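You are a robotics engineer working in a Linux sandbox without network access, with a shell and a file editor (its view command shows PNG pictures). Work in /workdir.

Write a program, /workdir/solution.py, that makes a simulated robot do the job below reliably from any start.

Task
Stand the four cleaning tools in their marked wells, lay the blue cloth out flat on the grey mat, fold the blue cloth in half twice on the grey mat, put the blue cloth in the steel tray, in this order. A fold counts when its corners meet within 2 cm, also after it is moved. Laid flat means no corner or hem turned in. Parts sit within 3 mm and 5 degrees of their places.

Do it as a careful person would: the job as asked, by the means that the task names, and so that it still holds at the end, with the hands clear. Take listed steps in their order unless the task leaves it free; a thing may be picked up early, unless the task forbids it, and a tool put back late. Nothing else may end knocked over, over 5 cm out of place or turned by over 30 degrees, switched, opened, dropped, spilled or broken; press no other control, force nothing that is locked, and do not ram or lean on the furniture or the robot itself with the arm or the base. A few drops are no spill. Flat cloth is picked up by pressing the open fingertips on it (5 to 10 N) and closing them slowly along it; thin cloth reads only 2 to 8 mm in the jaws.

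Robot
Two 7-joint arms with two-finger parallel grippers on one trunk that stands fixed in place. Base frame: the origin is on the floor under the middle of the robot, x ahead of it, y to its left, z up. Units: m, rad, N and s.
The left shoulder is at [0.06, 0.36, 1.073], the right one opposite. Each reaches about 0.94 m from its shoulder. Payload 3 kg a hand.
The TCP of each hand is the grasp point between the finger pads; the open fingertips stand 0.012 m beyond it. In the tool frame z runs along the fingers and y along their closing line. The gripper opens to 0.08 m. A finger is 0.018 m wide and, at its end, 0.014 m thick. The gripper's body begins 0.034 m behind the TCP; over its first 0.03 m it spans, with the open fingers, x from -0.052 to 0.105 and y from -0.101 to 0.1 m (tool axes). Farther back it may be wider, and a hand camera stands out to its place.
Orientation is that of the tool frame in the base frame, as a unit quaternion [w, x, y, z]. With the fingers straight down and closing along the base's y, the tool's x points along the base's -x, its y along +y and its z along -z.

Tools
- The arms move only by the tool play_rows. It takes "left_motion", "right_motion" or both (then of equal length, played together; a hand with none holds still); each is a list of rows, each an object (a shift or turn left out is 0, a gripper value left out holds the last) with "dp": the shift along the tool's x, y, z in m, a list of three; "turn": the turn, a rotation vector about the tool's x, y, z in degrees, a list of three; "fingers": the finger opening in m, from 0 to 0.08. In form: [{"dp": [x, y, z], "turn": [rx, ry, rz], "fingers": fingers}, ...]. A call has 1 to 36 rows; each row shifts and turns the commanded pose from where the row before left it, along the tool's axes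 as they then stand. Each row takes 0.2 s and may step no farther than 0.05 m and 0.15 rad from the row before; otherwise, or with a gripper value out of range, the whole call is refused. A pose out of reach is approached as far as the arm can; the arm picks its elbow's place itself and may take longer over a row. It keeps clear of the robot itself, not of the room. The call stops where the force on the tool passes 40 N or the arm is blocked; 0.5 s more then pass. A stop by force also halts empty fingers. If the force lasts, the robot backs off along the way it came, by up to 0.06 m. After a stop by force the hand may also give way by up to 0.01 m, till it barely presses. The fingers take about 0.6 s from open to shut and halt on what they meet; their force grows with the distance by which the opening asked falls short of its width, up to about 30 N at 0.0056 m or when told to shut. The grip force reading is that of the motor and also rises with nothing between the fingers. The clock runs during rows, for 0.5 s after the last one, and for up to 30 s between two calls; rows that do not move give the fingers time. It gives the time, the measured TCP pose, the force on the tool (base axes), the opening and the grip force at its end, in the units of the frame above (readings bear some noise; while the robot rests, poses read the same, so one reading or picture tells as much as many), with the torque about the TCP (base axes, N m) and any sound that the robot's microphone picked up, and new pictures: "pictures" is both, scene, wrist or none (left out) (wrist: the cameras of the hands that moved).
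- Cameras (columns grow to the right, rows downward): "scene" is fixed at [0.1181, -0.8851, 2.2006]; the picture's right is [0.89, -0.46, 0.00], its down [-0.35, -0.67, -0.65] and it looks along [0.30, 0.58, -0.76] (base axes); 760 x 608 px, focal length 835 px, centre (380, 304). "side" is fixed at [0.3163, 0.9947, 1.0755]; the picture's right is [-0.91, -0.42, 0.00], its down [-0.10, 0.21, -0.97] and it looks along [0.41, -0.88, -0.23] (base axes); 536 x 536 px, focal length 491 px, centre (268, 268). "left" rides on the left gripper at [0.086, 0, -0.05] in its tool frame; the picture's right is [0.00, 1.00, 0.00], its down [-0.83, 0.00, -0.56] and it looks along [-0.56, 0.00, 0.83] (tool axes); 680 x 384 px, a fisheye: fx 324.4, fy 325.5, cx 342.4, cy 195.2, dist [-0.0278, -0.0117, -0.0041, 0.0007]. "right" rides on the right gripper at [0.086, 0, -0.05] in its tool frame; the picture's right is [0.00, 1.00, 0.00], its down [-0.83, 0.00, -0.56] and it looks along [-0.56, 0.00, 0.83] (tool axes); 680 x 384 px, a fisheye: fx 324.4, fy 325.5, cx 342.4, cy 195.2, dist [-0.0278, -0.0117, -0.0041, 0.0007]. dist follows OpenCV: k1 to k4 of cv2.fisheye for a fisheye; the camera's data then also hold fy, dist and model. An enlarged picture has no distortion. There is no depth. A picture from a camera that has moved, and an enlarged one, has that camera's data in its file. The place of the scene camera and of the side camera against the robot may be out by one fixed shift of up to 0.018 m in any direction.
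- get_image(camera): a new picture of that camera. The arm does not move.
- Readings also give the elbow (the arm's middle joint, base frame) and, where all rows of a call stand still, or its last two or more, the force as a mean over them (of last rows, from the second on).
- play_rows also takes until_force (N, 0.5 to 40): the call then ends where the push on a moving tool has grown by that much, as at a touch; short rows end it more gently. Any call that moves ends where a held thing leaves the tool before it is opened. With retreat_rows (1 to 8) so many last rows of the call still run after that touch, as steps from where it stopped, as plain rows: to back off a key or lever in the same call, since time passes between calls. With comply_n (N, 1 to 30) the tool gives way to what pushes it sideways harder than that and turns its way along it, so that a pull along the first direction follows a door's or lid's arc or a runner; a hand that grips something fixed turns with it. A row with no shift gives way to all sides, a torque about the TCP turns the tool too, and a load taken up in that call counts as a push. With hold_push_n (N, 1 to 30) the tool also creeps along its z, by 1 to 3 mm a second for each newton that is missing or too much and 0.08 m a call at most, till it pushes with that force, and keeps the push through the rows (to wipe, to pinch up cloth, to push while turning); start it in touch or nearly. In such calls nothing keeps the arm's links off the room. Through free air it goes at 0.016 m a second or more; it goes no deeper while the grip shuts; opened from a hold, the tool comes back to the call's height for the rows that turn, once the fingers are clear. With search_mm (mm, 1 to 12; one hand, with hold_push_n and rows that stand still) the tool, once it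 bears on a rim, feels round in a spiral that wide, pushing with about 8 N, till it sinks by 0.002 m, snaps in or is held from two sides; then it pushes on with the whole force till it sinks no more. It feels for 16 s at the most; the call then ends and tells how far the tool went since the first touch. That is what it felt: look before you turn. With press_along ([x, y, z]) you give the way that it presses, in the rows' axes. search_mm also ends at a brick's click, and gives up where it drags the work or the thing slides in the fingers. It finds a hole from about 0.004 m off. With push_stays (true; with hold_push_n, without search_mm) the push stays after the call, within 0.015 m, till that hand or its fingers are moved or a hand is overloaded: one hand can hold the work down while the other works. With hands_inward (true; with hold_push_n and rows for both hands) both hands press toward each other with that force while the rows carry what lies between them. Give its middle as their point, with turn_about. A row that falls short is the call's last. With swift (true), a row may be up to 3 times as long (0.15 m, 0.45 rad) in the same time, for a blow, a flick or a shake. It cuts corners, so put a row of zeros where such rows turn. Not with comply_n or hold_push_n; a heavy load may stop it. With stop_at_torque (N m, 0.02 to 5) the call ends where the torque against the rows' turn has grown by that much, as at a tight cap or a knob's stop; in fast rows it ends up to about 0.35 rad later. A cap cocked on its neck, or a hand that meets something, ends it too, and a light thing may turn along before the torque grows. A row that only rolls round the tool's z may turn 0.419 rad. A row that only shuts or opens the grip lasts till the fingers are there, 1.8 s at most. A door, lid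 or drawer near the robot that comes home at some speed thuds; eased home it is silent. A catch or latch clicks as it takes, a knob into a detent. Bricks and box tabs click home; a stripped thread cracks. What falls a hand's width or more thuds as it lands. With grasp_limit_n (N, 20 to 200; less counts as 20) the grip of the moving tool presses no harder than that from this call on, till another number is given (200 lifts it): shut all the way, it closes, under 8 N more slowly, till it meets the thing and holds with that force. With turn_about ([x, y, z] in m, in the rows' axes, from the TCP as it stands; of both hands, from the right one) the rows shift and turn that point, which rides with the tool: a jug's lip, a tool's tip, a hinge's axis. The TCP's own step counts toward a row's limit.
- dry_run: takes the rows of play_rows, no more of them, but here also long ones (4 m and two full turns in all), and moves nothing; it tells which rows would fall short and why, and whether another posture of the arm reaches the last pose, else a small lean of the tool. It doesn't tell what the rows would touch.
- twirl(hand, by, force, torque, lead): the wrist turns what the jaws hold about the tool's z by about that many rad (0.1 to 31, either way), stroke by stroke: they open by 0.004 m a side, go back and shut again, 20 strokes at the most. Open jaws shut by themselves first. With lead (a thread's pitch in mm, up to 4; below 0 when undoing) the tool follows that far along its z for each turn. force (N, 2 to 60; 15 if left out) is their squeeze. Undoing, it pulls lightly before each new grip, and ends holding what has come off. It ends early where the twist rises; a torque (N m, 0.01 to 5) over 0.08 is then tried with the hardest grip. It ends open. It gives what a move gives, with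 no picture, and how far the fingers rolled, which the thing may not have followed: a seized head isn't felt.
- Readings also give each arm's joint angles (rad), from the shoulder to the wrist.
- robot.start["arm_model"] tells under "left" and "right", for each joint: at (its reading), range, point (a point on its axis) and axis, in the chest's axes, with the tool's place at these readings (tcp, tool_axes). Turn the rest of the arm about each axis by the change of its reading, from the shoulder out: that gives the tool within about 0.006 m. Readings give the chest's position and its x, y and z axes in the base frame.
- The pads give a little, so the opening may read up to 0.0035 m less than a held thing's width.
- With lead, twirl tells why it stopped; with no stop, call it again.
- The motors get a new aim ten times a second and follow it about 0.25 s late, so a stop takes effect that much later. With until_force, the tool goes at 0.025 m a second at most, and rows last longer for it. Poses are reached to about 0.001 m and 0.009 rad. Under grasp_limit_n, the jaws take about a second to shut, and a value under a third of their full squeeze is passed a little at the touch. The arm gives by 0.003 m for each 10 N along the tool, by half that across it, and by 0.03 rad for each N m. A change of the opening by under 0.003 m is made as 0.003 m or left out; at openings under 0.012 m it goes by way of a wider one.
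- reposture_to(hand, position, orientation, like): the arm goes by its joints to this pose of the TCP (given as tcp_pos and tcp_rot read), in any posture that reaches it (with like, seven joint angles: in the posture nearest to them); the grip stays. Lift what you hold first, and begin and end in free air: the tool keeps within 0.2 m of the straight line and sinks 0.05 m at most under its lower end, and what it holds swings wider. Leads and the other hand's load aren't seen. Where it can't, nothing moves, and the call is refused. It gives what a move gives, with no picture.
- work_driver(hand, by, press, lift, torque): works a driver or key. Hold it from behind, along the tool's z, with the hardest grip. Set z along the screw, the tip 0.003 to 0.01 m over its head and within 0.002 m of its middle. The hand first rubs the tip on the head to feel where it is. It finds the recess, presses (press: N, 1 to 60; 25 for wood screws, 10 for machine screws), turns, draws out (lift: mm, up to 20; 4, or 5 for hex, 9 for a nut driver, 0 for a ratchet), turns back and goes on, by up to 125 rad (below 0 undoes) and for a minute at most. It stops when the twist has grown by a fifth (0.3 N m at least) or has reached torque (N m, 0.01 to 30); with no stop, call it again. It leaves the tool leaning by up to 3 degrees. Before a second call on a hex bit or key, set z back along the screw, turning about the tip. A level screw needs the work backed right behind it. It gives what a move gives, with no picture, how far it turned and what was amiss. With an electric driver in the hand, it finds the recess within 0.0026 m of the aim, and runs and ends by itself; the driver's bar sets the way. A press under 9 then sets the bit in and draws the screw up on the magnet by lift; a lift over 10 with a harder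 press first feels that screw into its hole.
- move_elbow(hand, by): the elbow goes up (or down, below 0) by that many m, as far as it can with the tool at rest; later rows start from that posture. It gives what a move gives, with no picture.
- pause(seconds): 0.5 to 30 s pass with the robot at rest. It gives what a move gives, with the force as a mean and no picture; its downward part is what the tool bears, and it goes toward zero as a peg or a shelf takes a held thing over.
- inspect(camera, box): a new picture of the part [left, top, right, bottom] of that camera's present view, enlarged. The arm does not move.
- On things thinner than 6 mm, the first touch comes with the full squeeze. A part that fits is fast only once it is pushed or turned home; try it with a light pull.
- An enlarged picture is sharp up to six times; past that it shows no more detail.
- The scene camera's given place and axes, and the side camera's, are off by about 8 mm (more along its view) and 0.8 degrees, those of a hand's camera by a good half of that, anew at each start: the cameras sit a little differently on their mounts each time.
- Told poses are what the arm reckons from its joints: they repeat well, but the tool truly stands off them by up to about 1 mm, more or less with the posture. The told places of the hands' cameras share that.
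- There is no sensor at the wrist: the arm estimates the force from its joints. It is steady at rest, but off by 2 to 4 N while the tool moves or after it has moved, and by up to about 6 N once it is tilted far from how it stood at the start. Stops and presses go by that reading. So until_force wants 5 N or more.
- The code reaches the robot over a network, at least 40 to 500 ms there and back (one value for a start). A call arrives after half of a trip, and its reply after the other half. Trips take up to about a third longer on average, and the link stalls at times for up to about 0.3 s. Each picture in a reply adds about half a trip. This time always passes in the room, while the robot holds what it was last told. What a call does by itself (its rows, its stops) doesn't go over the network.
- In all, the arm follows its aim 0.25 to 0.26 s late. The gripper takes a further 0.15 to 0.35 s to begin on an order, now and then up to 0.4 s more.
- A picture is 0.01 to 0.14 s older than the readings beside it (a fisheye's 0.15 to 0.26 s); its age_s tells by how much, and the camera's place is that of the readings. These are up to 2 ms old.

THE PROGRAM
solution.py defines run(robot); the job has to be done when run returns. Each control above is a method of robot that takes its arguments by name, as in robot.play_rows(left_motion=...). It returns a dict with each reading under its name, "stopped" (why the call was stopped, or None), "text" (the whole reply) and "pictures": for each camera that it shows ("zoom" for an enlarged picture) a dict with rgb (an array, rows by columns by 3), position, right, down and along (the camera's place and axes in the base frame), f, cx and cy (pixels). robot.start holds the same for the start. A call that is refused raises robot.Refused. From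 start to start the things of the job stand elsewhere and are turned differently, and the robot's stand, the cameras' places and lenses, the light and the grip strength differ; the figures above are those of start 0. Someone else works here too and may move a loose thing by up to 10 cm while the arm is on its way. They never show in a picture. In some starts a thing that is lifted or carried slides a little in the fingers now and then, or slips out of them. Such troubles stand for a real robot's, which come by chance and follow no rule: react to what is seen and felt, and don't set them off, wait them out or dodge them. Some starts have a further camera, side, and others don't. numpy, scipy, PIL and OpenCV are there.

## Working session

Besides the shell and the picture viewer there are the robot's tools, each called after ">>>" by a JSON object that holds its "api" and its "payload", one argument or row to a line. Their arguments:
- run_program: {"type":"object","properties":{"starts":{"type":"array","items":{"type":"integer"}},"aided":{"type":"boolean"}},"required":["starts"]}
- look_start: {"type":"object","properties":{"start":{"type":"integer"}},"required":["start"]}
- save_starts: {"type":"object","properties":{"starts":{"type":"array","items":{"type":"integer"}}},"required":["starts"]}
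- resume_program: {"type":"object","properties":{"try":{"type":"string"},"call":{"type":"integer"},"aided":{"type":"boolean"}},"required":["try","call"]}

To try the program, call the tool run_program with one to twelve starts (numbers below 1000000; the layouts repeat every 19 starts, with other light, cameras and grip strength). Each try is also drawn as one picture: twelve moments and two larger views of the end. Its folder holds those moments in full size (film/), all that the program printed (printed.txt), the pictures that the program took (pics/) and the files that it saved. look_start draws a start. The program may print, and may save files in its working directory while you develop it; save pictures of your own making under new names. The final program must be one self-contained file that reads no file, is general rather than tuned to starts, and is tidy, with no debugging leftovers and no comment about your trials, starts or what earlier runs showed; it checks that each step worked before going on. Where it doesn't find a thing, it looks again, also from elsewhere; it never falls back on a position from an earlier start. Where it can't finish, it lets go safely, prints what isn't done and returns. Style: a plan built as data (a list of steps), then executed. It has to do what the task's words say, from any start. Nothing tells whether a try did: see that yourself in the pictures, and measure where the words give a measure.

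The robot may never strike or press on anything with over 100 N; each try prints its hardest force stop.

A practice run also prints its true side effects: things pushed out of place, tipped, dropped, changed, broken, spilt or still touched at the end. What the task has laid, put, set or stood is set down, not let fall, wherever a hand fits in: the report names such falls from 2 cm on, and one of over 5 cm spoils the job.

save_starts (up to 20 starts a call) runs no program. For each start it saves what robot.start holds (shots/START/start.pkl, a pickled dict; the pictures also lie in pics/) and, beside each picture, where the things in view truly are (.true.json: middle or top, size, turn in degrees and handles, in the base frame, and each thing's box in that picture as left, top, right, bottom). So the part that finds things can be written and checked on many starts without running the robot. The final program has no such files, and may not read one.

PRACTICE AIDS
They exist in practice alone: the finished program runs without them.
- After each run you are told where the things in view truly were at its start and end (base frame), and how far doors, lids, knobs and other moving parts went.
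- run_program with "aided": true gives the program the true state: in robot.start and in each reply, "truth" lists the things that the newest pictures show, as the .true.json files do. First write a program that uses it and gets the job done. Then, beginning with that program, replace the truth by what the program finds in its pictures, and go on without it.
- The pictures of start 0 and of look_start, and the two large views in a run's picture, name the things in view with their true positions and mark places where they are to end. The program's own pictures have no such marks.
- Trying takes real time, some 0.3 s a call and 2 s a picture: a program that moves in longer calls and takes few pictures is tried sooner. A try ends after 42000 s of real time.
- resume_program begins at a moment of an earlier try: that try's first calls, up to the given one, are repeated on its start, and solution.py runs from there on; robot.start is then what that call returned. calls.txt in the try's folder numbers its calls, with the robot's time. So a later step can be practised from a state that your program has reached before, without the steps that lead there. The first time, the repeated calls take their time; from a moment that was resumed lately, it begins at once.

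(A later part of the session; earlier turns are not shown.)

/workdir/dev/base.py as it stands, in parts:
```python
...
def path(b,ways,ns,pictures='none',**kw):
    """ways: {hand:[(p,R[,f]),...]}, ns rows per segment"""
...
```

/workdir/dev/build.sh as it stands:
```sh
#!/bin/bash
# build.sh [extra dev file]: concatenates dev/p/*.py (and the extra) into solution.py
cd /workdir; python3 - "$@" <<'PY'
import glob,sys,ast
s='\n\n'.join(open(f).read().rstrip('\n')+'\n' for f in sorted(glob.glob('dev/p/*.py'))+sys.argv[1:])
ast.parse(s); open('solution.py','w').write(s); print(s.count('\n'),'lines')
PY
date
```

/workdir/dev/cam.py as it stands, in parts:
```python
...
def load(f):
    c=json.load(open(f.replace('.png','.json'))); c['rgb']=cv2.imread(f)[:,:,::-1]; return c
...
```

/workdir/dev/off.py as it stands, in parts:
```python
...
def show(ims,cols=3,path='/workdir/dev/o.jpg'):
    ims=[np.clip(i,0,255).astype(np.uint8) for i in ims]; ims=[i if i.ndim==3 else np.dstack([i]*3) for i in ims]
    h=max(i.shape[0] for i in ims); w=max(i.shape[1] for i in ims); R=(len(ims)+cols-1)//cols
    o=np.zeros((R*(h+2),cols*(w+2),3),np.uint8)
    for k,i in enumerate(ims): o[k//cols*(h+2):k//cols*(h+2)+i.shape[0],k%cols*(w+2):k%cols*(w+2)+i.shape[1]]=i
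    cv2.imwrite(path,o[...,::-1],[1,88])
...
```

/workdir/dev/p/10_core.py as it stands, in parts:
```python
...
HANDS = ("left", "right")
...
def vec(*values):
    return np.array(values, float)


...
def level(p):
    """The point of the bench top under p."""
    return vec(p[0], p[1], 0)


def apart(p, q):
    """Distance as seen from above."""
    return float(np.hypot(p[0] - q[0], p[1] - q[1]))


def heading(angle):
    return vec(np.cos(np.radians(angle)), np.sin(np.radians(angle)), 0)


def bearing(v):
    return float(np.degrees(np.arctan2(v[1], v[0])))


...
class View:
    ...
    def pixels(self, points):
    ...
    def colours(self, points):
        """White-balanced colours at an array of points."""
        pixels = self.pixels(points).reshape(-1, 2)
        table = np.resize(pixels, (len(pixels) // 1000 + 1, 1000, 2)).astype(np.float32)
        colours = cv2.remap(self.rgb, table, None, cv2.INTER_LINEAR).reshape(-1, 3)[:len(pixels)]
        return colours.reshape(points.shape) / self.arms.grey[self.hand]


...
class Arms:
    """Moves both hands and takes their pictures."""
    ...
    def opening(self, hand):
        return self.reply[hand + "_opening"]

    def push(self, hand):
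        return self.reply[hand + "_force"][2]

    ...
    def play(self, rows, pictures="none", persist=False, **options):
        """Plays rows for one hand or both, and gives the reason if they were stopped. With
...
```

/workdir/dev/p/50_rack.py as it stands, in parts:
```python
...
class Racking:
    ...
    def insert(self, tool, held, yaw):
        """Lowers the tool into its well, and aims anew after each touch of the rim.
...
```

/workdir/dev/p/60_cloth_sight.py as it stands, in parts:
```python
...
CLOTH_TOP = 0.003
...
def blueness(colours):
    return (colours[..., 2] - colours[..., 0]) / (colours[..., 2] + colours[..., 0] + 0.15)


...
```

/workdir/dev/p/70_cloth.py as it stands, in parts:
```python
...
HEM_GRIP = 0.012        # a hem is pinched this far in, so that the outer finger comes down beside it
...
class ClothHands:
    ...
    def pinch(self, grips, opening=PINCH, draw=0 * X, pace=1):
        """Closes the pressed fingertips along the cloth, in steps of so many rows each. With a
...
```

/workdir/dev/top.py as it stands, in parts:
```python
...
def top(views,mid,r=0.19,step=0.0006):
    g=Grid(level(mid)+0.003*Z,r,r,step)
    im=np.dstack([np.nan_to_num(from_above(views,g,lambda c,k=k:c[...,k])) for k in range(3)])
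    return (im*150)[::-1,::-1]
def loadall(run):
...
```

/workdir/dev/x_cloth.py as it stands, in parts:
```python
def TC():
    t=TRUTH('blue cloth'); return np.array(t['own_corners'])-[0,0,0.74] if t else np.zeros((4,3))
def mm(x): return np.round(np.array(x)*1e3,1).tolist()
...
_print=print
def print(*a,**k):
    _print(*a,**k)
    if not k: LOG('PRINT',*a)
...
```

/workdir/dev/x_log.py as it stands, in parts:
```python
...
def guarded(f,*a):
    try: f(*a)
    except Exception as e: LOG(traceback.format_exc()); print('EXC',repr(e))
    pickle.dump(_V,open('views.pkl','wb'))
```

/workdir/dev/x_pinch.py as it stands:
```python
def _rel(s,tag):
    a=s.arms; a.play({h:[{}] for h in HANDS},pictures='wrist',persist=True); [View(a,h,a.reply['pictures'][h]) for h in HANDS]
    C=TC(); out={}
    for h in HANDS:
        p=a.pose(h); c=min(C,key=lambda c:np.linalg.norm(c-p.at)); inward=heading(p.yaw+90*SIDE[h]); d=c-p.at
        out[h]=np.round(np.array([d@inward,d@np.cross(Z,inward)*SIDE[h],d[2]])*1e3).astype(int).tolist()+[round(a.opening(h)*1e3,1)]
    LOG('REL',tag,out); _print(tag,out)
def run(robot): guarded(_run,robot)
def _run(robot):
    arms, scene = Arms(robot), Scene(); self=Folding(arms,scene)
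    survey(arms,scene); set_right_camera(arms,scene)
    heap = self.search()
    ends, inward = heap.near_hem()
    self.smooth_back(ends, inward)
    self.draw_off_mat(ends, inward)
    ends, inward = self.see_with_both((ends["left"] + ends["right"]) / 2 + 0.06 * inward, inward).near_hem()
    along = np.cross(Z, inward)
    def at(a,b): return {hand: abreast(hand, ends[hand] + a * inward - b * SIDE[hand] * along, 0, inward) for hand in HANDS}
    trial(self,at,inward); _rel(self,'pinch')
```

View /workdir/dev/o.jpg

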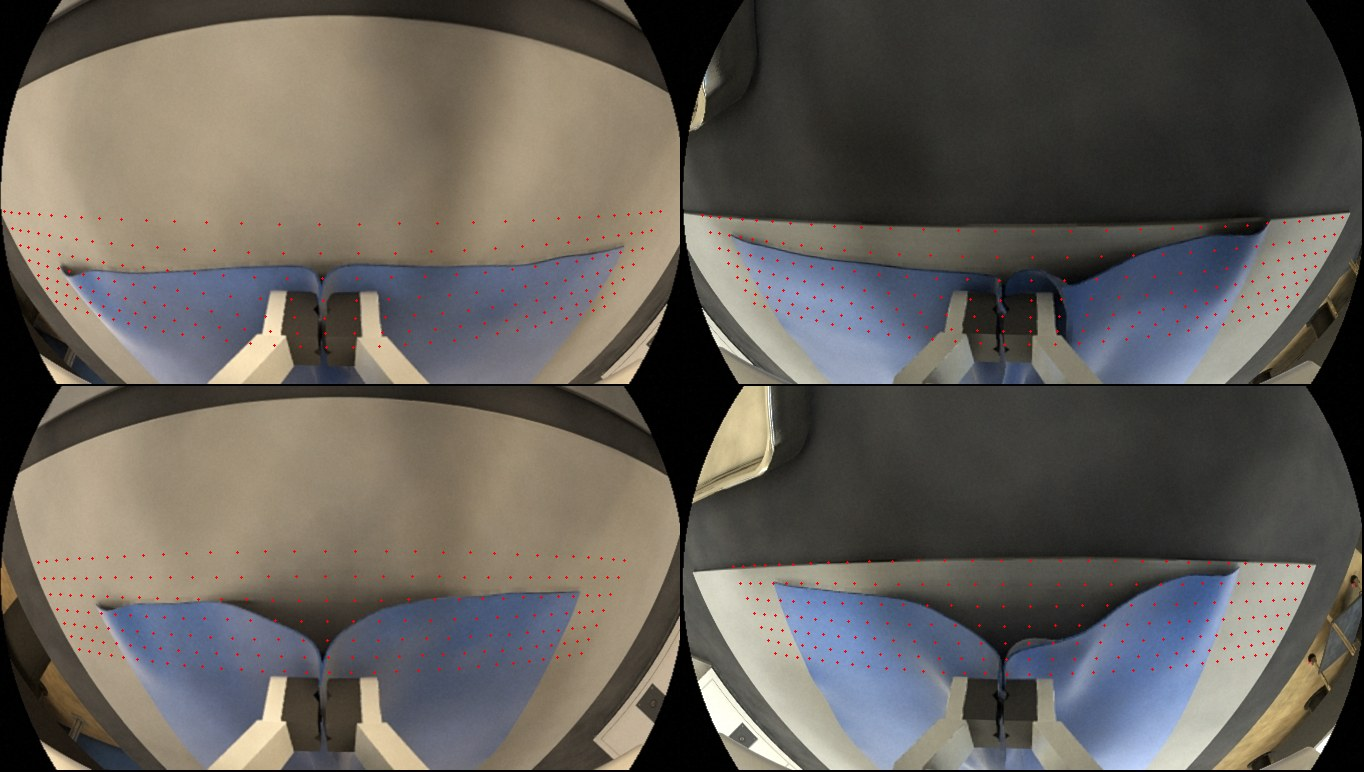

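```bash
cd /workdir/dev; cat > /tmp/t.py <<'E'
import sys; sys.path.insert(0,'/workdir/dev')
from top import *
V=loadall('055_start57')
for n in (1,3):
  for v in V[n]:
    pose=v.pose
    for off in (0,0.006,0.012,0.02):
        steps=np.arange(-0.15,0.15,0.001)
        line=level(pose.at)+CLOTH_TOP*Z+off*heading(pose.yaw)+np.outer(steps,heading(pose.yaw+90))
        b=steps[blueness(v.colours(line))>0.16]
        print(n,v.hand,off,b[0].round(3),b[-1].round(3),(b[0]+b[-1]).round(3), v.pixels(line[[30,-30]]).round().tolist())
import json
for s in range(19):
    try: T=pickle.load(open(f'/workdir/shots/{s}/start.pkl','rb'))
    except Exception as e: print(s,e); continue
    t={}
    for f in glob.glob(f'/workdir/shots/{s}/pics/*.true.json'):
        j=json.load(open(f)); 
        for x in (j if isinstance(j,list) else j.get('things',j.get('truth',[]))): t[x['name']]=x
    m=np.array(t['grey mat'].get('top') or t['grey mat']['centre']); C=np.array(t['blue cloth']['own_corners'])-[m[0],m[1],0.74]
    print(s,(C*1e3).round().astype(int).tolist(),'hem',round(apart(C[0],C[3])*1e3),'dir',round(bearing(C[3]-C[0])-90))
E
python3 /tmp/t.py
```

```text
1 left 0 -0.104 0.119 0.015 [[58.0, 269.0], [611.0, 270.0]]
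1 left 0.006 -0.114 0.119 0.005 [[64.0, 278.0], [604.0, 280.0]]
1 left 0.012 -0.114 0.12 0.006 [[70.0, 288.0], [598.0, 290.0]]
1 left 0.02 -0.112 0.119 0.007 [[78.0, 299.0], [590.0, 301.0]]
1 right 0 -0.116 0.091 -0.025 [[66.0, 269.0], [600.0, 275.0]]
1 right 0.006 -0.119 0.092 -0.027 [[72.0, 278.0], [594.0, 284.0]]
1 right 0.012 -0.119 0.094 -0.025 [[78.0, 287.0], [588.0, 293.0]]
1 right 0.02 -0.113 0.096 -0.017 [[85.0, 298.0], [581.0, 304.0]]
3 left 0 -0.108 0.113 0.005 [[89.0, 226.0], [580.0, 227.0]]
3 left 0.006 -0.108 0.114 0.006 [[93.0, 235.0], [575.0, 236.0]]
3 left 0.012 -0.108 0.114 0.006 [[98.0, 245.0], [571.0, 246.0]]
3 left 0.02 -0.106 0.114 0.008 [[104.0, 256.0], [565.0, 257.0]]
3 right 0 -0.112 0.098 -0.014 [[93.0, 230.0], [571.0, 231.0]]
3 right 0.006 -0.112 0.098 -0.014 [[98.0, 239.0], [567.0, 241.0]]
3 right 0.012 -0.113 0.099 -0.014 [[102.0, 247.0], [562.0, 250.0]]
3 right 0.02 -0.114 0.099 -0.015 [[108.0, 258.0], [556.0, 261.0]]
0 [[-150, -478, 1], [5, -516, 1], [-92, -286, 9], [-157, -215, 1]] hem 263 dir 2
1 [[-176, -475, 1], [-24, -521, 1], [-107, -287, 9], [-167, -211, 1]] hem 264 dir -2
2 [[-215, -459, 1], [-71, -527, 1], [-120, -283, 10], [-168, -199, 1]] hem 264 dir -10
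3 [[-204, -451, 1], [-59, -518, 1], [-109, -274, 9], [-159, -191, 1]] hem 264 dir -10
4 [[-157, -480, 1], [0, -508, 1], [-111, -285, 9], [-179, -217, 1]] hem 264 dir 5
5 [[-205, -443, 1], [-47, -480, 1], [-142, -250, 9], [-206, -177, 1]] hem 266 dir 0
6 [[-208, -452, 1], [-53, -489, 1], [-149, -260, 9], [-213, -188, 1]] hem 264 dir 1
7 [[-135, -470, 1], [23, -490, 1], [-98, -273, 9], [-171, -209, 1]] hem 263 dir 8
8 [[-169, -469, 1], [-9, -478, 1], [-143, -269, 9], [-220, -209, 1]] hem 265 dir 11
9 [[-209, -442, 1], [-67, -513, 1], [-110, -268, 9], [-157, -184, 1]] hem 263 dir -11
10 [[-171, -461, 1], [-12, -475, 1], [-141, -263, 10], [-215, -200, 1]] hem 265 dir 10
11 [[-192, -433, 1], [-41, -482, 1], [-116, -242, 6], [-179, -169, 3]] hem 264 dir -3
12 [[-204, -459, 1], [-63, -532, 1], [-103, -287, 9], [-150, -201, 1]] hem 264 dir -12
13 [[-201, -468, 1], [-48, -511, 1], [-136, -279, 10], [-196, -204, 1]] hem 264 dir -1
14 [[-150, -458, 1], [6, -498, 1], [-85, -265, 9], [-149, -193, 1]] hem 265 dir 0
15 [[-204, -456, 1], [-55, -515, 1], [-118, -274, 9], [-173, -194, 1]] hem 264 dir -7
16 [[-174, -492, 1], [-19, -530, 1], [-111, -299, 8], [-175, -226, 1]] hem 266 dir 0
17 [[-190, -473, 1], [-37, -523, 1], [-115, -285, 9], [-173, -208, 1]] hem 266 dir -4
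18 [[-217, -443, 1], [-61, -479, 1], [-159, -250, 9], [-224, -178, 1]] hem 265 dir 2
```

```bash
cd /workdir; for s in 11 30 49 68 87 106 125 144; do echo == $s; cut -c1-260 runs/058_start$s/log.txt; done; cd dev; python3 - <<'E'
import sys; sys.path.insert(0,'/workdir/dev')
from top import *
ims=[]
for s in (11,30,49,68):
    V=loadall(f'058_start{s}'); ns=sorted(V)
    v=[v for v in V[ns[-1]] if v.hand=='left'][0]; ims.append(v.rgb[130:,140:540].copy())
    vs=V[ns[-2]]; t=vs[0].truth; c=np.array(t['blue cloth']['own_corners'][3]); 
    ims.append(top(vs,level(c)+vec(0.04,-0.05,0),0.1,0.0005))
show(ims,4)
E
```

```text
== 11
[26 55s] find_cloth (V26) O(mid [ 0.5612 -0.2113] turn -2.9 size [167.9, 304.5] area 0.505 whole True) | true corners to rim [0.4, -1.7, 31.5, -2.2] sides [158.8, 251.5, 96.5, 264.3] diag [205.6, 342.1] z [1.0, 1.0, 6.0, 3.0]
[26 55s]    hem [[-0.4, 2.4, 3.0], [-0.6, 0.9, 1.0]]
[42 81s] find_cloth (V42, V42) O(mid [ 0.5777 -0.2211] turn 2.2 size [207.9, 310.9] area 0.689 whole True) | true corners to rim [-0.1, -1.5, 34.6, -1.5] sides [160.3, 248.4, 163.2, 265.3] diag [254.3, 345.6] z [1.0, 1.0, 1.0, 1.0]
[42 81s]    hem [[-2.3, -1.4, 1.0], [-0.7, 0.3, 1.0]]
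[53 111s]    pinched [(0.0022, np.float64(0.0141)), (0.0022, np.float64(0.014))]
[54 112s] REL pinch {'left': [0, 19, -14, 2.2], 'right': [-2, 22, -14, 2.2]}
== 30
[26 62s] find_cloth (V26) O(mid [ 0.5614 -0.2114] turn -2.8 size [167.4, 305.8] area 0.505 whole True) | true corners to rim [0.7, -1.3, 31.5, -1.5] sides [158.8, 251.5, 96.5, 264.3] diag [205.6, 342.1] z [1.0, 1.0, 6.0, 3.0]
[26 62s]    hem [[-0.1, 2.0, 3.0], [-0.6, 1.0, 1.0]]
[41 90s] find_cloth (V41, V41) O(mid [ 0.578  -0.2211] turn 2.9 size [211.6, 310.5] area 0.697 whole True) | true corners to rim [-0.0, 0.0, 32.3, -0.6] sides [162.6, 248.5, 164.4, 266.3] diag [257.4, 345.8] z [1.0, 1.0, 1.0, 1.0]
[41 90s]    hem [[-1.2, 0.1, 1.0], [-1.6, 1.2, 1.0]]
[53 130s]    pinched [(0.009, np.float64(0.013)), (0.0019, np.float64(0.0135))]
[54 130s] REL pinch {'left': [3, 6, 6, 9.0], 'right': [0, 18, -13, 1.9]}
== 49
[26 62s] find_cloth (V26) O(mid [ 0.5615 -0.2109] turn -2.9 size [167.1, 305.4] area 0.504 whole True) | true corners to rim [0.8, -1.4, 31.4, -1.3] sides [158.8, 251.5, 96.5, 264.3] diag [205.6, 342.1] z [1.0, 1.0, 6.0, 3.0]
[26 62s]    hem [[-0.4, 1.4, 3.0], [-0.1, 1.0, 1.0]]
[41 91s] find_cloth (V41, V41) O(mid [ 0.58   -0.2203] turn 2.8 size [212.4, 310.5] area 0.695 whole True) | true corners to rim [-0.2, -0.4, 32.7, -1.5] sides [165.5, 249.1, 161.9, 267.4] diag [255.2, 348.7] z [1.0, 1.0, 1.0, 1.0]
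[41 91s]    hem [[-2.3, -0.2, 1.0], [-1.1, 0.2, 1.0]]
[53 120s]    pinched [(0.0019, np.float64(0.0135)), (0.0019, np.float64(0.013))]
[54 121s] REL pinch {'left': [0, 20, -13, 1.9], 'right': [0, 20, -13, 1.9]}
== 68
[26 65s] find_cloth (V26) O(mid [ 0.562  -0.2108] turn -3.0 size [168.5, 304.7] area 0.507 whole True) | true corners to rim [0.1, -1.2, 31.8, -1.5] sides [158.8, 251.5, 96.5, 264.3] diag [205.6, 342.1] z [1.0, 1.0, 6.0, 3.0]
[26 65s]    hem [[-0.5, 1.8, 3.0], [-0.7, 0.3, 1.0]]
[43 97s] find_cloth (V43, V43) O(mid [ 0.5798 -0.221 ] turn 1.8 size [213.6, 311.2] area 0.704 whole True) | true corners to rim [-0.2, -0.1, 34.1, -0.8] sides [167.1, 248.7, 162.6, 266.2] diag [255.5, 348.4] z [1.0, 1.0, 1.0, 1.0]
[43 97s]    hem [[-1.8, -0.4, 1.0], [-1.2, 1.5, 1.0]]
[55 136s]    pinched [(0.0089, np.float64(0.0131)), (0.0021, np.float64(0.0129))]
[56 137s] REL pinch {'left': [1, 7, 5, 8.9], 'right': [-1, 19, -12, 2.1]}
== 87
[26 58s] find_cloth (V26) O(mid [ 0.5617 -0.2113] turn -2.8 size [167.2, 305.5] area 0.504 whole True) | true corners to rim [0.4, -1.0, 31.0, -1.7] sides [158.8, 251.5, 96.5, 264.3] diag [205.6, 342.1] z [1.0, 1.0, 6.0, 3.0]
[26 58s]    hem [[-0.8, 1.8, 3.0], [-0.2, 0.6, 1.0]]
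[41 86s] find_cloth (V41, V41) O(mid [ 0.5767 -0.2223] turn 3.6 size [211.6, 312.5] area 0.701 whole True) | true corners to rim [-0.1, -0.8, 33.9, -0.2] sides [162.8, 248.5, 167.3, 265.5] diag [256.6, 347.3] z [1.0, 1.0, 1.0, 1.0]
[41 86s]    hem [[-0.9, -0.4, 1.0], [-1.7, 0.9, 1.0]]
[50 100s]    STOP stopped in row 33 (right hand): the held thing left the tool; the commanded pose is now the measured one
[51 112s]    pinched [(0.0077, np.float64(0.0135)), (0.0019, np.float64(0.014))]
[52 114s] REL pinch {'left': [1, 7, 6, 7.7], 'right': [-1, 20, -14, 1.9]}
== 106
[26 60s] find_cloth (V26) O(mid [ 0.5616 -0.2109] turn -2.3 size [166.9, 306.2] area 0.505 whole True) | true corners to rim [-0.2, -1.0, 32.7, -1.7] sides [158.4, 250.5, 97.2, 265.3] diag [205.6, 342.1] z [1.0, 1.0, 6.0, 3.0]
[26 60s]    hem [[-0.8, 1.9, 3.0], [-0.7, 0.0, 1.0]]
[39 84s] find_cloth (V39, V39) O(mid [ 0.576 -0.223] turn 3.7 size [210.0, 310.2] area 0.694 whole True) | true corners to rim [0.8, -0.7, 31.9, 0.0] sides [161.8, 250.7, 163.2, 263.5] diag [256.0, 345.6] z [1.0, 1.0, 1.0, 1.0]
[39 84s]    hem [[-0.0, 0.5, 1.0], [0.0, 1.4, 1.0]]
[50 111s]    pinched [(0.0086, np.float64(0.0144)), (0.002, np.float64(0.0142))]
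[51 112s] REL pinch {'left': [4, 8, 5, 8.6], 'right': [-1, 20, -13, 2.0]}
== 125
[26 55s] find_cloth (V26) O(mid [ 0.562  -0.2115] turn -3.0 size [167.6, 305.8] area 0.505 whole True) | true corners to rim [0.3, -0.6, 31.2, -1.5] sides [158.8, 251.5, 96.5, 264.3] diag [205.6, 342.1] z [1.0, 1.0, 6.0, 3.0]
[26 55s]    hem [[-0.8, 1.6, 3.0], [-0.6, 1.5, 1.0]]
[39 77s] find_cloth (V39, V39) O(mid [ 0.5784 -0.2201] turn 3.1 size [212.5, 310.3] area 0.699 whole True) | true corners to rim [-0.1, 0.2, 32.6, -0.3] sides [163.6, 249.7, 162.9, 265.4] diag [257.1, 345.9] z [1.0, 1.0, 1.0, 1.0]
[39 77s]    hem [[-0.6, 0.3, 1.0], [-0.9, 1.1, 1.0]]
[50 111s]    pinched [(0.0092, np.float64(0.0139)), (0.0021, np.float64(0.0136))]
[51 112s] REL pinch {'left': [3, 8, 4, 9.2], 'right': [-1, 20, -14, 2.1]}
== 144
[26 58s] find_cloth (V26) O(mid [ 0.5623 -0.2124] turn -3.0 size [167.9, 304.5] area 0.504 whole True) | true corners to rim [0.4, -0.4, 30.2, -3.1] sides [158.8, 251.5, 96.5, 264.3] diag [205.6, 342.1] z [1.0, 1.0, 6.0, 3.0]
[26 58s]    hem [[-0.9, 3.4, 3.0], [-1.5, 2.1, 1.0]]
[41 83s] find_cloth (V41, V41) O(mid [ 0.5786 -0.2212] turn 1.6 size [209.3, 310.3] area 0.687 whole True) | true corners to rim [-0.6, 0.3, 31.3, -1.1] sides [163.2, 248.5, 161.0, 267.1] diag [255.5, 346.4] z [1.0, 1.0, 1.0, 1.0]
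[41 83s]    hem [[-1.6, 0.6, 1.0], [-1.8, 1.0, 1.0]]
[53 110s]    pinched [(0.002, np.float64(0.0138)), (0.002, np.float64(0.0137))]
[54 111s] REL pinch {'left': [-1, 19, -13, 2.0], 'right': [0, 19, -14, 2.0]}
```

View /workdir/dev/o.jpg

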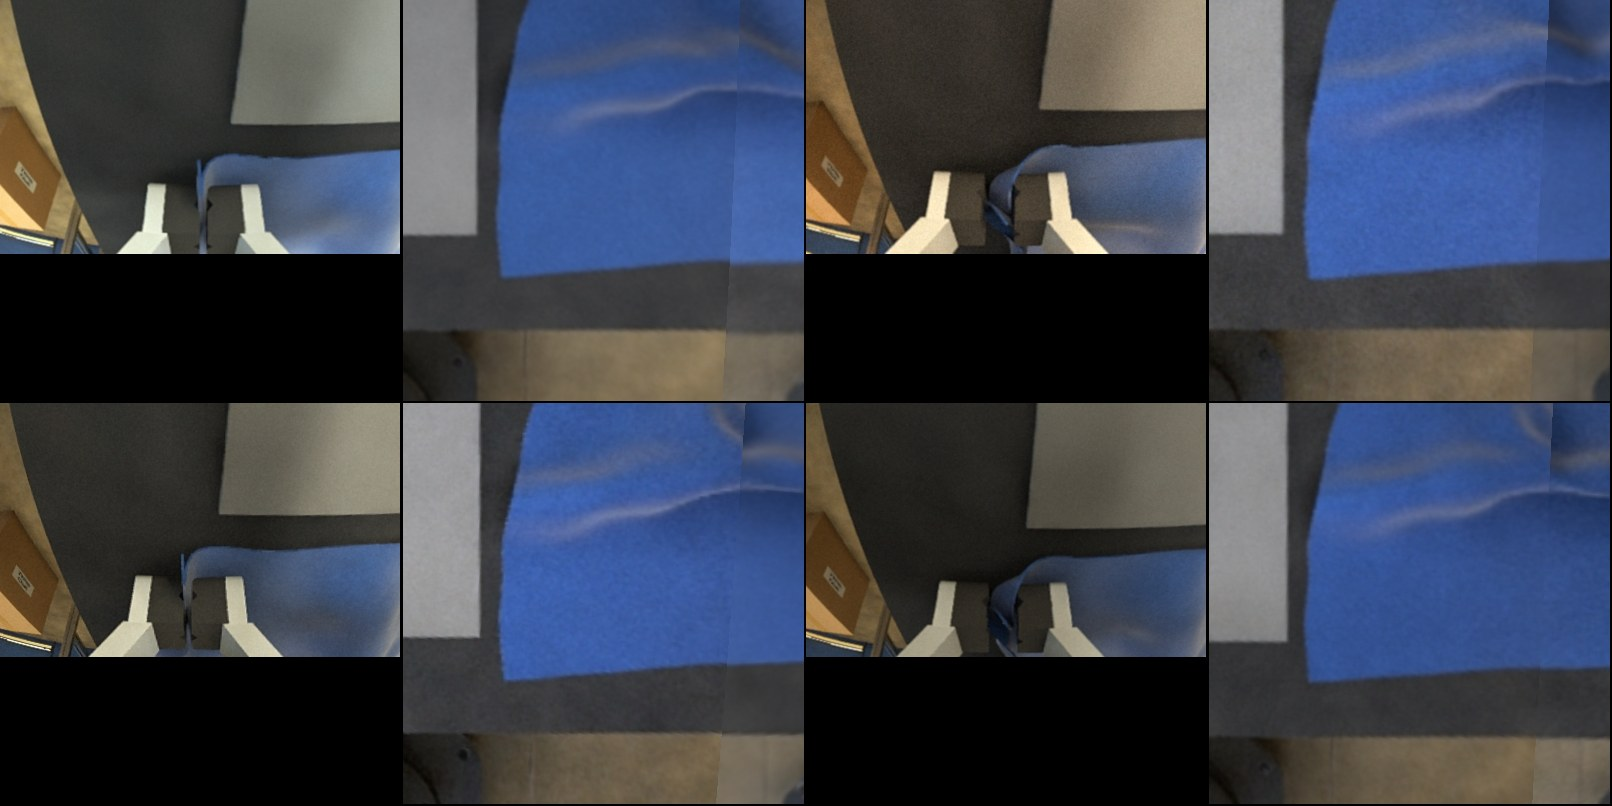

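```bash
cd /workdir; cat > /tmp/x_v.py <<'E'
def trial(self,at,inward):
    self.pinch(at(HEM_GRIP+0.002,0.015),draw=-inward,pace=3)
E
dev/build.sh dev/x_log.py dev/x_cloth.py dev/x_pinch.py /tmp/x_v.py
```

```text
1775 lines
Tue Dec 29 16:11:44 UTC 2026
```

>>> {"api": "run_program", "payload": {
  "starts": [11,30,49,68,87,106,125,144,163,182],
  "aided": true
}}

```text
start 11: the program ran to its end; ended at 93 s after 47 calls; force stops 0; side effects: ck cloth is still touched; picture: runs/059_start11/film.png
truly, at the start (base frame, m): dust blower middle [0.499, 0.408, 0.797], turned 115.0 degrees; dropper bottle middle [0.567, 0.418, 0.785], turned 75.0 degrees; swab tube middle [0.844, 0.401, 0.789], turned -60.0 degrees; lens brush middle [0.719, 0.486, 0.791], turned -106.0 degrees; blue cloth middle [0.551, -0.213, 0.746], its own corners [[0.476, -0.318, 0.741], [0.627, -0.367, 0.741], [0.552, -0.127, 0.746], [0.489, -0.054, 0.743]], 51% lying open; grey mat top [0.668, 0.115, 0.742], turned -90.0 degrees; steel tray top [0.813, -0.21, 0.744], turned -90.0 degrees; steel tray middle [0.813, -0.21, 0.752], turned -90.0 degrees; thumb nut middle [0.668, 0.648, 0.746], turned 90.0 degrees; thumb nut middle [0.738, 0.648, 0.746], turned 90.0 degrees
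truly, at the end (base frame, m): dust blower middle [0.499, 0.408, 0.797], turned 115.0 degrees; dropper bottle middle [0.567, 0.418, 0.785], turned 75.0 degrees; swab tube middle [0.844, 0.401, 0.789], turned -60.0 degrees; lens brush middle [0.719, 0.486, 0.791], turned -106.0 degrees; blue cloth middle [0.556, -0.209, 0.745], its own corners [[0.475, -0.337, 0.741], [0.639, -0.364, 0.741], [0.598, -0.115, 0.741], [0.47, -0.08, 0.758]], 71% lying open; grey mat top [0.668, 0.115, 0.742], turned -90.0 degrees; steel tray top [0.813, -0.21, 0.744], turned -90.0 degrees; steel tray middle [0.813, -0.21, 0.752], turned -90.0 degrees
pinch {'left': [0, 4, 4, 2.2], 'right': [0, 16, -13, 2.0]}

start 30: the program ran to its end; ended at 107 s after 47 calls; force stops 0; side effects: ck cloth is still touched; picture: runs/059_start30/film.png
truly, at the start (base frame, m): dust blower middle [0.499, 0.408, 0.797], turned 115.0 degrees; dropper bottle middle [0.567, 0.418, 0.785], turned 75.0 degrees; swab tube middle [0.844, 0.401, 0.789], turned -60.0 degrees; lens brush middle [0.719, 0.486, 0.791], turned -106.0 degrees; blue cloth middle [0.551, -0.213, 0.746], its own corners [[0.476, -0.318, 0.741], [0.627, -0.367, 0.741], [0.552, -0.127, 0.746], [0.489, -0.054, 0.743]], 51% lying open; grey mat top [0.668, 0.115, 0.742], turned -90.0 degrees; steel tray top [0.813, -0.21, 0.744], turned -90.0 degrees
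truly, at the end (base frame, m): dust blower middle [0.499, 0.408, 0.797], turned 115.0 degrees; dropper bottle middle [0.567, 0.418, 0.785], turned 75.0 degrees; swab tube middle [0.844, 0.401, 0.789], turned -60.0 degrees; lens brush middle [0.719, 0.486, 0.791], turned -106.0 degrees; blue cloth middle [0.558, -0.215, 0.744], its own corners [[0.475, -0.342, 0.741], [0.64, -0.371, 0.741], [0.605, -0.121, 0.741], [0.461, -0.073, 0.741]], 75% lying open; grey mat top [0.668, 0.115, 0.742], turned -90.0 degrees; steel tray top [0.813, -0.21, 0.744], turned -90.0 degrees; steel tray middle [0.813, -0.21, 0.752], turned -90.0 degrees
pinch {'left': [0, 16, -14, 1.9], 'right': [-1, 17, -14, 1.9]}

start 49: the program ran to its end; ended at 103 s after 47 calls; force stops 0; side effects: ck cloth is still touched; picture: runs/059_start49/film.png
truly, at the start (base frame, m): dust blower middle [0.499, 0.408, 0.797], turned 115.0 degrees; dropper bottle middle [0.567, 0.418, 0.785], turned 75.0 degrees; swab tube middle [0.844, 0.401, 0.789], turned -60.0 degrees; lens brush middle [0.719, 0.486, 0.791], turned -106.0 degrees; blue cloth middle [0.551, -0.213, 0.746], its own corners [[0.476, -0.318, 0.741], [0.627, -0.367, 0.741], [0.552, -0.127, 0.746], [0.489, -0.054, 0.743]], 51% lying open; grey mat top [0.668, 0.115, 0.742], turned -90.0 degrees; steel tray top [0.813, -0.21, 0.744], turned -90.0 degrees; steel tray middle [0.813, -0.21, 0.752], turned -90.0 degrees
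truly, at the end (base frame, m): dust blower middle [0.499, 0.408, 0.797], turned 115.0 degrees; dropper bottle middle [0.567, 0.418, 0.785], turned 75.0 degrees; swab tube middle [0.844, 0.401, 0.789], turned -60.0 degrees; lens brush middle [0.719, 0.486, 0.791], turned -106.0 degrees; blue cloth middle [0.555, -0.209, 0.746], its own corners [[0.477, -0.34, 0.741], [0.647, -0.359, 0.741], [0.589, -0.115, 0.741], [0.466, -0.084, 0.757]], 70% lying open; grey mat top [0.668, 0.115, 0.742], turned -90.0 degrees; steel tray top [0.813, -0.21, 0.744], turned -90.0 degrees; steel tray middle [0.813, -0.21, 0.752], turned -90.0 degrees
pinch {'left': [0, 3, 3, 2.2], 'right': [0, 15, -12, 1.9]}

start 68: the program ran to its end; ended at 111 s after 50 calls; force stops 0; side effects: ck cloth is still touched; picture: runs/059_start68/film.png
truly, at the start (base frame, m): dust blower middle [0.499, 0.408, 0.797], turned 115.0 degrees; dropper bottle middle [0.567, 0.418, 0.785], turned 75.0 degrees; swab tube middle [0.844, 0.401, 0.789], turned -60.0 degrees; lens brush middle [0.719, 0.486, 0.791], turned -106.0 degrees; blue cloth middle [0.551, -0.213, 0.746], its own corners [[0.476, -0.318, 0.741], [0.627, -0.367, 0.741], [0.552, -0.127, 0.746], [0.489, -0.054, 0.743]], 51% lying open; grey mat top [0.668, 0.115, 0.742], turned -90.0 degrees; steel tray top [0.813, -0.21, 0.744], turned -90.0 degrees; steel tray middle [0.813, -0.21, 0.752], turned -90.0 degrees; thumb nut middle [0.668, 0.648, 0.746], turned 90.0 degrees
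truly, at the end (base frame, m): dust blower middle [0.499, 0.408, 0.797], turned 115.0 degrees; dropper bottle middle [0.567, 0.418, 0.785], turned 75.0 degrees; swab tube middle [0.844, 0.401, 0.789], turned -60.0 degrees; lens brush middle [0.719, 0.486, 0.791], turned -106.0 degrees; blue cloth middle [0.557, -0.209, 0.745], its own corners [[0.478, -0.341, 0.741], [0.649, -0.359, 0.741], [0.594, -0.114, 0.741], [0.465, -0.088, 0.758]], 72% lying open; grey mat top [0.668, 0.115, 0.742], turned -90.0 degrees; steel tray top [0.813, -0.21, 0.744], turned -90.0 degrees; steel tray middle [0.813, -0.21, 0.752], turned -90.0 degrees
pinch {'left': [0, 3, 4, 2.3], 'right': [0, 16, -13, 2.1]}

start 87: the program ran to its end; ended at 99 s after 46 calls; force stops 0; side effects: ck cloth is still touched; picture: runs/059_start87/film.png
truly, at the start (base frame, m): dust blower middle [0.499, 0.408, 0.797], turned 115.0 degrees; dropper bottle middle [0.567, 0.418, 0.785], turned 75.0 degrees; swab tube middle [0.844, 0.401, 0.789], turned -60.0 degrees; lens brush middle [0.719, 0.486, 0.791], turned -106.0 degrees; blue cloth middle [0.551, -0.213, 0.746], its own corners [[0.476, -0.318, 0.741], [0.627, -0.367, 0.741], [0.552, -0.127, 0.746], [0.489, -0.054, 0.743]], 51% lying open; grey mat top [0.668, 0.115, 0.742], turned -90.0 degrees; steel tray top [0.813, -0.21, 0.744], turned -90.0 degrees; steel tray middle [0.813, -0.21, 0.752], turned -90.0 degrees
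truly, at the end (base frame, m): dust blower middle [0.499, 0.408, 0.797], turned 115.0 degrees; dropper bottle middle [0.567, 0.418, 0.785], turned 75.0 degrees; swab tube middle [0.844, 0.401, 0.789], turned -60.0 degrees; lens brush middle [0.719, 0.486, 0.791], turned -106.0 degrees; blue cloth middle [0.553, -0.207, 0.746], its own corners [[0.476, -0.339, 0.741], [0.642, -0.359, 0.741], [0.586, -0.116, 0.741], [0.469, -0.083, 0.757]], 70% lying open; grey mat top [0.668, 0.115, 0.742], turned -90.0 degrees; steel tray top [0.813, -0.21, 0.744], turned -90.0 degrees; steel tray middle [0.813, -0.21, 0.752], turned -90.0 degrees
pinch {'left': [0, 5, 3, 2.2], 'right': [0, 15, -13, 1.9]}

start 106: the program ran to its end; ended at 96 s after 45 calls; force stops 0; side effects: ck cloth is still touched; picture: runs/059_start106/film.png
truly, at the start (base frame, m): dust blower middle [0.499, 0.408, 0.797], turned 115.0 degrees; dropper bottle middle [0.567, 0.418, 0.785], turned 75.0 degrees; swab tube middle [0.844, 0.401, 0.789], turned -60.0 degrees; lens brush middle [0.719, 0.485, 0.791], turned -106.0 degrees; blue cloth middle [0.55, -0.213, 0.746], its own corners [[0.476, -0.319, 0.741], [0.627, -0.367, 0.741], [0.552, -0.128, 0.746], [0.489, -0.054, 0.743]], 51% lying open; grey mat top [0.668, 0.115, 0.742], turned -90.0 degrees; steel tray top [0.813, -0.21, 0.744], turned -90.0 degrees; steel tray middle [0.813, -0.21, 0.752], turned -90.0 degrees; thumb nut middle [0.668, 0.648, 0.746], turned 90.0 degrees; thumb nut middle [0.738, 0.648, 0.746], turned 90.0 degrees; thumb nut middle [0.808, 0.648, 0.746], turned 90.0 degrees
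truly, at the end (base frame, m): dust blower middle [0.499, 0.408, 0.797], turned 115.0 degrees; dropper bottle middle [0.567, 0.418, 0.785], turned 75.0 degrees; swab tube middle [0.844, 0.401, 0.789], turned -60.0 degrees; lens brush middle [0.719, 0.485, 0.791], turned -106.0 degrees; blue cloth middle [0.56, -0.215, 0.744], its own corners [[0.473, -0.339, 0.741], [0.641, -0.372, 0.741], [0.608, -0.121, 0.741], [0.465, -0.071, 0.74]], 76% lying open; grey mat top [0.668, 0.115, 0.742], turned -90.0 degrees; steel tray top [0.813, -0.21, 0.744], turned -90.0 degrees; steel tray middle [0.813, -0.21, 0.752], turned -90.0 degrees
pinch {'left': [1, 17, -14, 2.0], 'right': [0, 16, -13, 2.0]}

start 125: the program ran to its end; ended at 91 s after 47 calls; force stops 0; side effects: ck cloth is still touched; picture: runs/059_start125/film.png
truly, at the start (base frame, m): dust blower middle [0.499, 0.408, 0.797], turned 115.0 degrees; dropper bottle middle [0.567, 0.418, 0.785], turned 75.0 degrees; swab tube middle [0.844, 0.401, 0.789], turned -60.0 degrees; lens brush middle [0.719, 0.486, 0.791], turned -106.0 degrees; blue cloth middle [0.551, -0.213, 0.746], its own corners [[0.476, -0.318, 0.741], [0.627, -0.367, 0.741], [0.552, -0.127, 0.746], [0.489, -0.054, 0.743]], 51% lying open; grey mat top [0.668, 0.115, 0.742], turned -90.0 degrees; steel tray top [0.813, -0.21, 0.744], turned -90.0 degrees; steel tray middle [0.813, -0.21, 0.752], turned -90.0 degrees
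truly, at the end (base frame, m): dust blower middle [0.499, 0.408, 0.797], turned 115.0 degrees; dropper bottle middle [0.567, 0.418, 0.785], turned 75.0 degrees; swab tube middle [0.844, 0.401, 0.789], turned -60.0 degrees; lens brush middle [0.719, 0.486, 0.791], turned -106.0 degrees; blue cloth middle [0.561, -0.215, 0.744], its own corners [[0.478, -0.34, 0.741], [0.64, -0.372, 0.741], [0.608, -0.122, 0.741], [0.465, -0.073, 0.741]], 75% lying open; grey mat top [0.668, 0.115, 0.742], turned -90.0 degrees; steel tray top [0.813, -0.21, 0.744], turned -90.0 degrees; steel tray middle [0.813, -0.21, 0.752], turned -90.0 degrees
pinch {'left': [0, 16, -13, 2.1], 'right': [0, 17, -12, 2.1]}

start 144: the program ran to its end; ended at 99 s after 47 calls; force stops 0; side effects: ck cloth is still touched; picture: runs/059_start144/film.png
truly, at the start (base frame, m): dust blower middle [0.499, 0.408, 0.797], turned 115.0 degrees; dropper bottle middle [0.567, 0.418, 0.785], turned 75.0 degrees; swab tube middle [0.844, 0.401, 0.789], turned -60.0 degrees; lens brush middle [0.719, 0.486, 0.791], turned -106.0 degrees; blue cloth middle [0.551, -0.213, 0.746], its own corners [[0.476, -0.318, 0.741], [0.627, -0.367, 0.741], [0.552, -0.127, 0.746], [0.489, -0.054, 0.743]], 51% lying open; grey mat top [0.668, 0.115, 0.742], turned -90.0 degrees; steel tray top [0.813, -0.21, 0.744], turned -90.0 degrees; steel tray middle [0.813, -0.21, 0.752], turned -90.0 degrees; thumb nut middle [0.668, 0.648, 0.746], turned 90.0 degrees
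truly, at the end (base frame, m): dust blower middle [0.499, 0.408, 0.797], turned 115.0 degrees; dropper bottle middle [0.567, 0.418, 0.785], turned 75.0 degrees; swab tube middle [0.844, 0.401, 0.789], turned -60.0 degrees; lens brush middle [0.719, 0.486, 0.791], turned -106.0 degrees; blue cloth middle [0.551, -0.209, 0.746], its own corners [[0.474, -0.339, 0.741], [0.65, -0.355, 0.741], [0.58, -0.113, 0.741], [0.464, -0.084, 0.757]], 70% lying open; grey mat top [0.668, 0.115, 0.742], turned -90.0 degrees; steel tray top [0.813, -0.21, 0.744], turned -90.0 degrees; steel tray middle [0.813, -0.21, 0.752], turned -90.0 degrees
pinch {'left': [-1, 5, 2, 2.0], 'right': [0, 15, -14, 2.0]}

start 163: the program ran to its end; ended at 96 s after 47 calls; force stops 0; side effects: ck cloth is still touched; picture: runs/059_start163/film.png
truly, at the start (base frame, m): dust blower middle [0.499, 0.408, 0.797], turned 115.0 degrees; dropper bottle middle [0.567, 0.418, 0.785], turned 75.0 degrees; swab tube middle [0.844, 0.401, 0.789], turned -60.0 degrees; lens brush middle [0.719, 0.486, 0.791], turned -106.0 degrees; blue cloth middle [0.551, -0.213, 0.746], its own corners [[0.476, -0.318, 0.741], [0.627, -0.367, 0.741], [0.552, -0.127, 0.746], [0.489, -0.054, 0.743]], 51% lying open; grey mat top [0.668, 0.115, 0.742], turned -90.0 degrees; steel tray top [0.813, -0.21, 0.744], turned -90.0 degrees
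truly, at the end (base frame, m): dust blower middle [0.499, 0.408, 0.797], turned 115.0 degrees; dropper bottle middle [0.567, 0.418, 0.785], turned 75.0 degrees; swab tube middle [0.844, 0.401, 0.789], turned -60.0 degrees; lens brush middle [0.719, 0.486, 0.791], turned -106.0 degrees; blue cloth middle [0.555, -0.21, 0.746], its own corners [[0.48, -0.342, 0.741], [0.641, -0.362, 0.741], [0.592, -0.119, 0.741], [0.465, -0.089, 0.757]], 70% lying open; grey mat top [0.668, 0.115, 0.742], turned -90.0 degrees; steel tray top [0.813, -0.21, 0.744], turned -90.0 degrees; steel tray middle [0.813, -0.21, 0.752], turned -90.0 degrees
pinch {'left': [-1, 2, 6, 2.0], 'right': [0, 16, -12, 2.0]}

start 182: the program ran to its end; ended at 118 s after 46 calls; force stops 0; side effects: ck cloth is still touched; picture: runs/059_start182/film.png
truly, at the start (base frame, m): dust blower middle [0.499, 0.408, 0.797], turned 115.0 degrees; dropper bottle middle [0.567, 0.418, 0.785], turned 75.0 degrees; swab tube middle [0.844, 0.401, 0.789], turned -60.0 degrees; lens brush middle [0.719, 0.485, 0.791], turned -106.0 degrees; blue cloth middle [0.55, -0.213, 0.746], its own corners [[0.476, -0.319, 0.741], [0.627, -0.367, 0.741], [0.552, -0.128, 0.746], [0.489, -0.054, 0.743]], 51% lying open; grey mat top [0.668, 0.115, 0.742], turned -90.0 degrees; steel tray top [0.813, -0.21, 0.744], turned -90.0 degrees; steel tray middle [0.813, -0.21, 0.752], turned -90.0 degrees; thumb nut middle [0.668, 0.648, 0.746], turned 90.0 degrees
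truly, at the end (base frame, m): dust blower middle [0.499, 0.408, 0.797], turned 115.0 degrees; dropper bottle middle [0.567, 0.418, 0.785], turned 75.0 degrees; swab tube middle [0.844, 0.401, 0.789], turned -60.0 degrees; lens brush middle [0.719, 0.485, 0.791], turned -106.0 degrees; blue cloth middle [0.559, -0.216, 0.744], its own corners [[0.475, -0.34, 0.741], [0.643, -0.371, 0.741], [0.606, -0.124, 0.741], [0.462, -0.074, 0.741]], 75% lying open; grey mat top [0.668, 0.115, 0.742], turned -90.0 degrees; steel tray top [0.813, -0.21, 0.744], turned -90.0 degrees; steel tray middle [0.813, -0.21, 0.752], turned -90.0 degrees
pinch {'left': [1, 15, -13, 2.0], 'right': [0, 15, -13, 2.1]}
```

```bash
cd /workdir; tail -8 runs/059_start49/calls.txt | cut -c1-200; cat > /tmp/x_w.py <<'E'
def run(robot): guarded(_run,robot)
def _run(robot):
    arms=Arms(robot); arms.yaw={'left':-90,'right':90}
    def snap(tag):
        C=TC(); p=arms.pose('left'); inward=heading(p.yaw+90); d=C[3]-p.at
        _print(tag,np.round(np.array([d@inward,d@np.cross(Z,inward),C[3][2]])*1e3).astype(int).tolist(),'C2',mm(C[2][:2]),'open',round(arms.opening('left')*1e3,1),'push',round(arms.push('left'),1))
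    arms.play({'left':[{}]},pictures='wrist',persist=True); snap('start')
    for w in np.arange(0.036,-0.001,-0.004):
        arms.play({h:[{'fingers':float(max(w,0)),'dp':[0.00002*(-1)**k,0,0]} for k in range(3)] for h in HANDS},persist=True,hold_push_n=8)
        arms.play({'left':[{}]},pictures='wrist',persist=True); snap(round(w*1e3))
E
dev/build.sh dev/x_log.py dev/x_cloth.py /tmp/x_w.py
```

```text
40 88.3 s play_rows
41 89.2 s play_rows
42 91.2 s play_rows
43 93.0 s play_rows
44 94.5 s play_rows
45 100.6 s play_rows
46 102.2 s play_rows
47 103.1 s play_rows
1762 lines
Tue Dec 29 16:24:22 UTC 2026
```

>>> {"api": "resume_program", "payload": {
  "try": "059_start49",
  "call": 44,
  "aided": true
}}

```text
start 49: the program ran to its end; ended at 126 s after 22 calls; force stops 0; side effects: ck cloth is still touched; picture: runs/060_start49/film.png
truly, at the start (base frame, m): dust blower middle [0.499, 0.408, 0.797], turned 115.0 degrees; dropper bottle middle [0.567, 0.418, 0.785], turned 75.0 degrees; swab tube middle [0.844, 0.401, 0.789], turned -60.0 degrees; lens brush middle [0.719, 0.486, 0.791], turned -106.0 degrees; blue cloth middle [0.551, -0.213, 0.746], its own corners [[0.476, -0.318, 0.741], [0.627, -0.367, 0.741], [0.552, -0.127, 0.746], [0.489, -0.054, 0.743]], 51% lying open; grey mat top [0.668, 0.115, 0.742], turned -90.0 degrees; steel tray top [0.813, -0.21, 0.744], turned -90.0 degrees; steel tray middle [0.813, -0.21, 0.752], turned -90.0 degrees
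truly, at the end (base frame, m): dust blower middle [0.499, 0.408, 0.797], turned 115.0 degrees; dropper bottle middle [0.567, 0.418, 0.785], turned 75.0 degrees; swab tube middle [0.844, 0.401, 0.789], turned -60.0 degrees; lens brush middle [0.719, 0.486, 0.791], turned -106.0 degrees; blue cloth middle [0.572, -0.215, 0.745], its own corners [[0.496, -0.34, 0.741], [0.638, -0.373, 0.741], [0.619, -0.123, 0.741], [0.484, -0.07, 0.741]], 71% lying open; grey mat top [0.668, 0.115, 0.742], turned -90.0 degrees; steel tray top [0.813, -0.21, 0.744], turned -90.0 degrees; steel tray middle [0.813, -0.21, 0.752], turned -90.0 degrees
start [-17, 15, 1] C2 [620.0, -123.0] open 40.0 push 8.3
36 [-17, 15, 1] C2 [620.0, -123.0] open 35.8 push 6.8
32 [-15, 16, 1] C2 [620.0, -123.0] open 32.0 push 8.7
28 [-13, 17, 0] C2 [620.0, -123.0] open 28.2 push 8.3
24 [-11, 16, 0] C2 [620.0, -123.0] open 24.0 push 7.7
20 [-8, 16, 1] C2 [620.0, -123.0] open 19.8 push 8.8
16 [-6, 17, 1] C2 [620.0, -123.0] open 15.4 push 8.5
12 [-5, 17, 1] C2 [620.0, -122.0] open 12.2 push 8.8
8 [-2, 17, 1] C2 [618.0, -122.0] open 7.4 push 8.6
4 [0, 18, 1] C2 [619.0, -123.0] open 3.5 push 6.4
0 [1, 18, 1] C2 [619.0, -123.0] open 1.9 push 8.3
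```

```bash
cd /workdir; cat > /tmp/x_v.py <<'E'
def trial(self,at,inward):
    self.pinch(at(0.016,0.015),opening=0.048,pace=3)
E
dev/build.sh dev/x_log.py dev/x_cloth.py dev/x_pinch.py /tmp/x_v.py
```

```text
1775 lines
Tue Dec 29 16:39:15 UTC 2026
```

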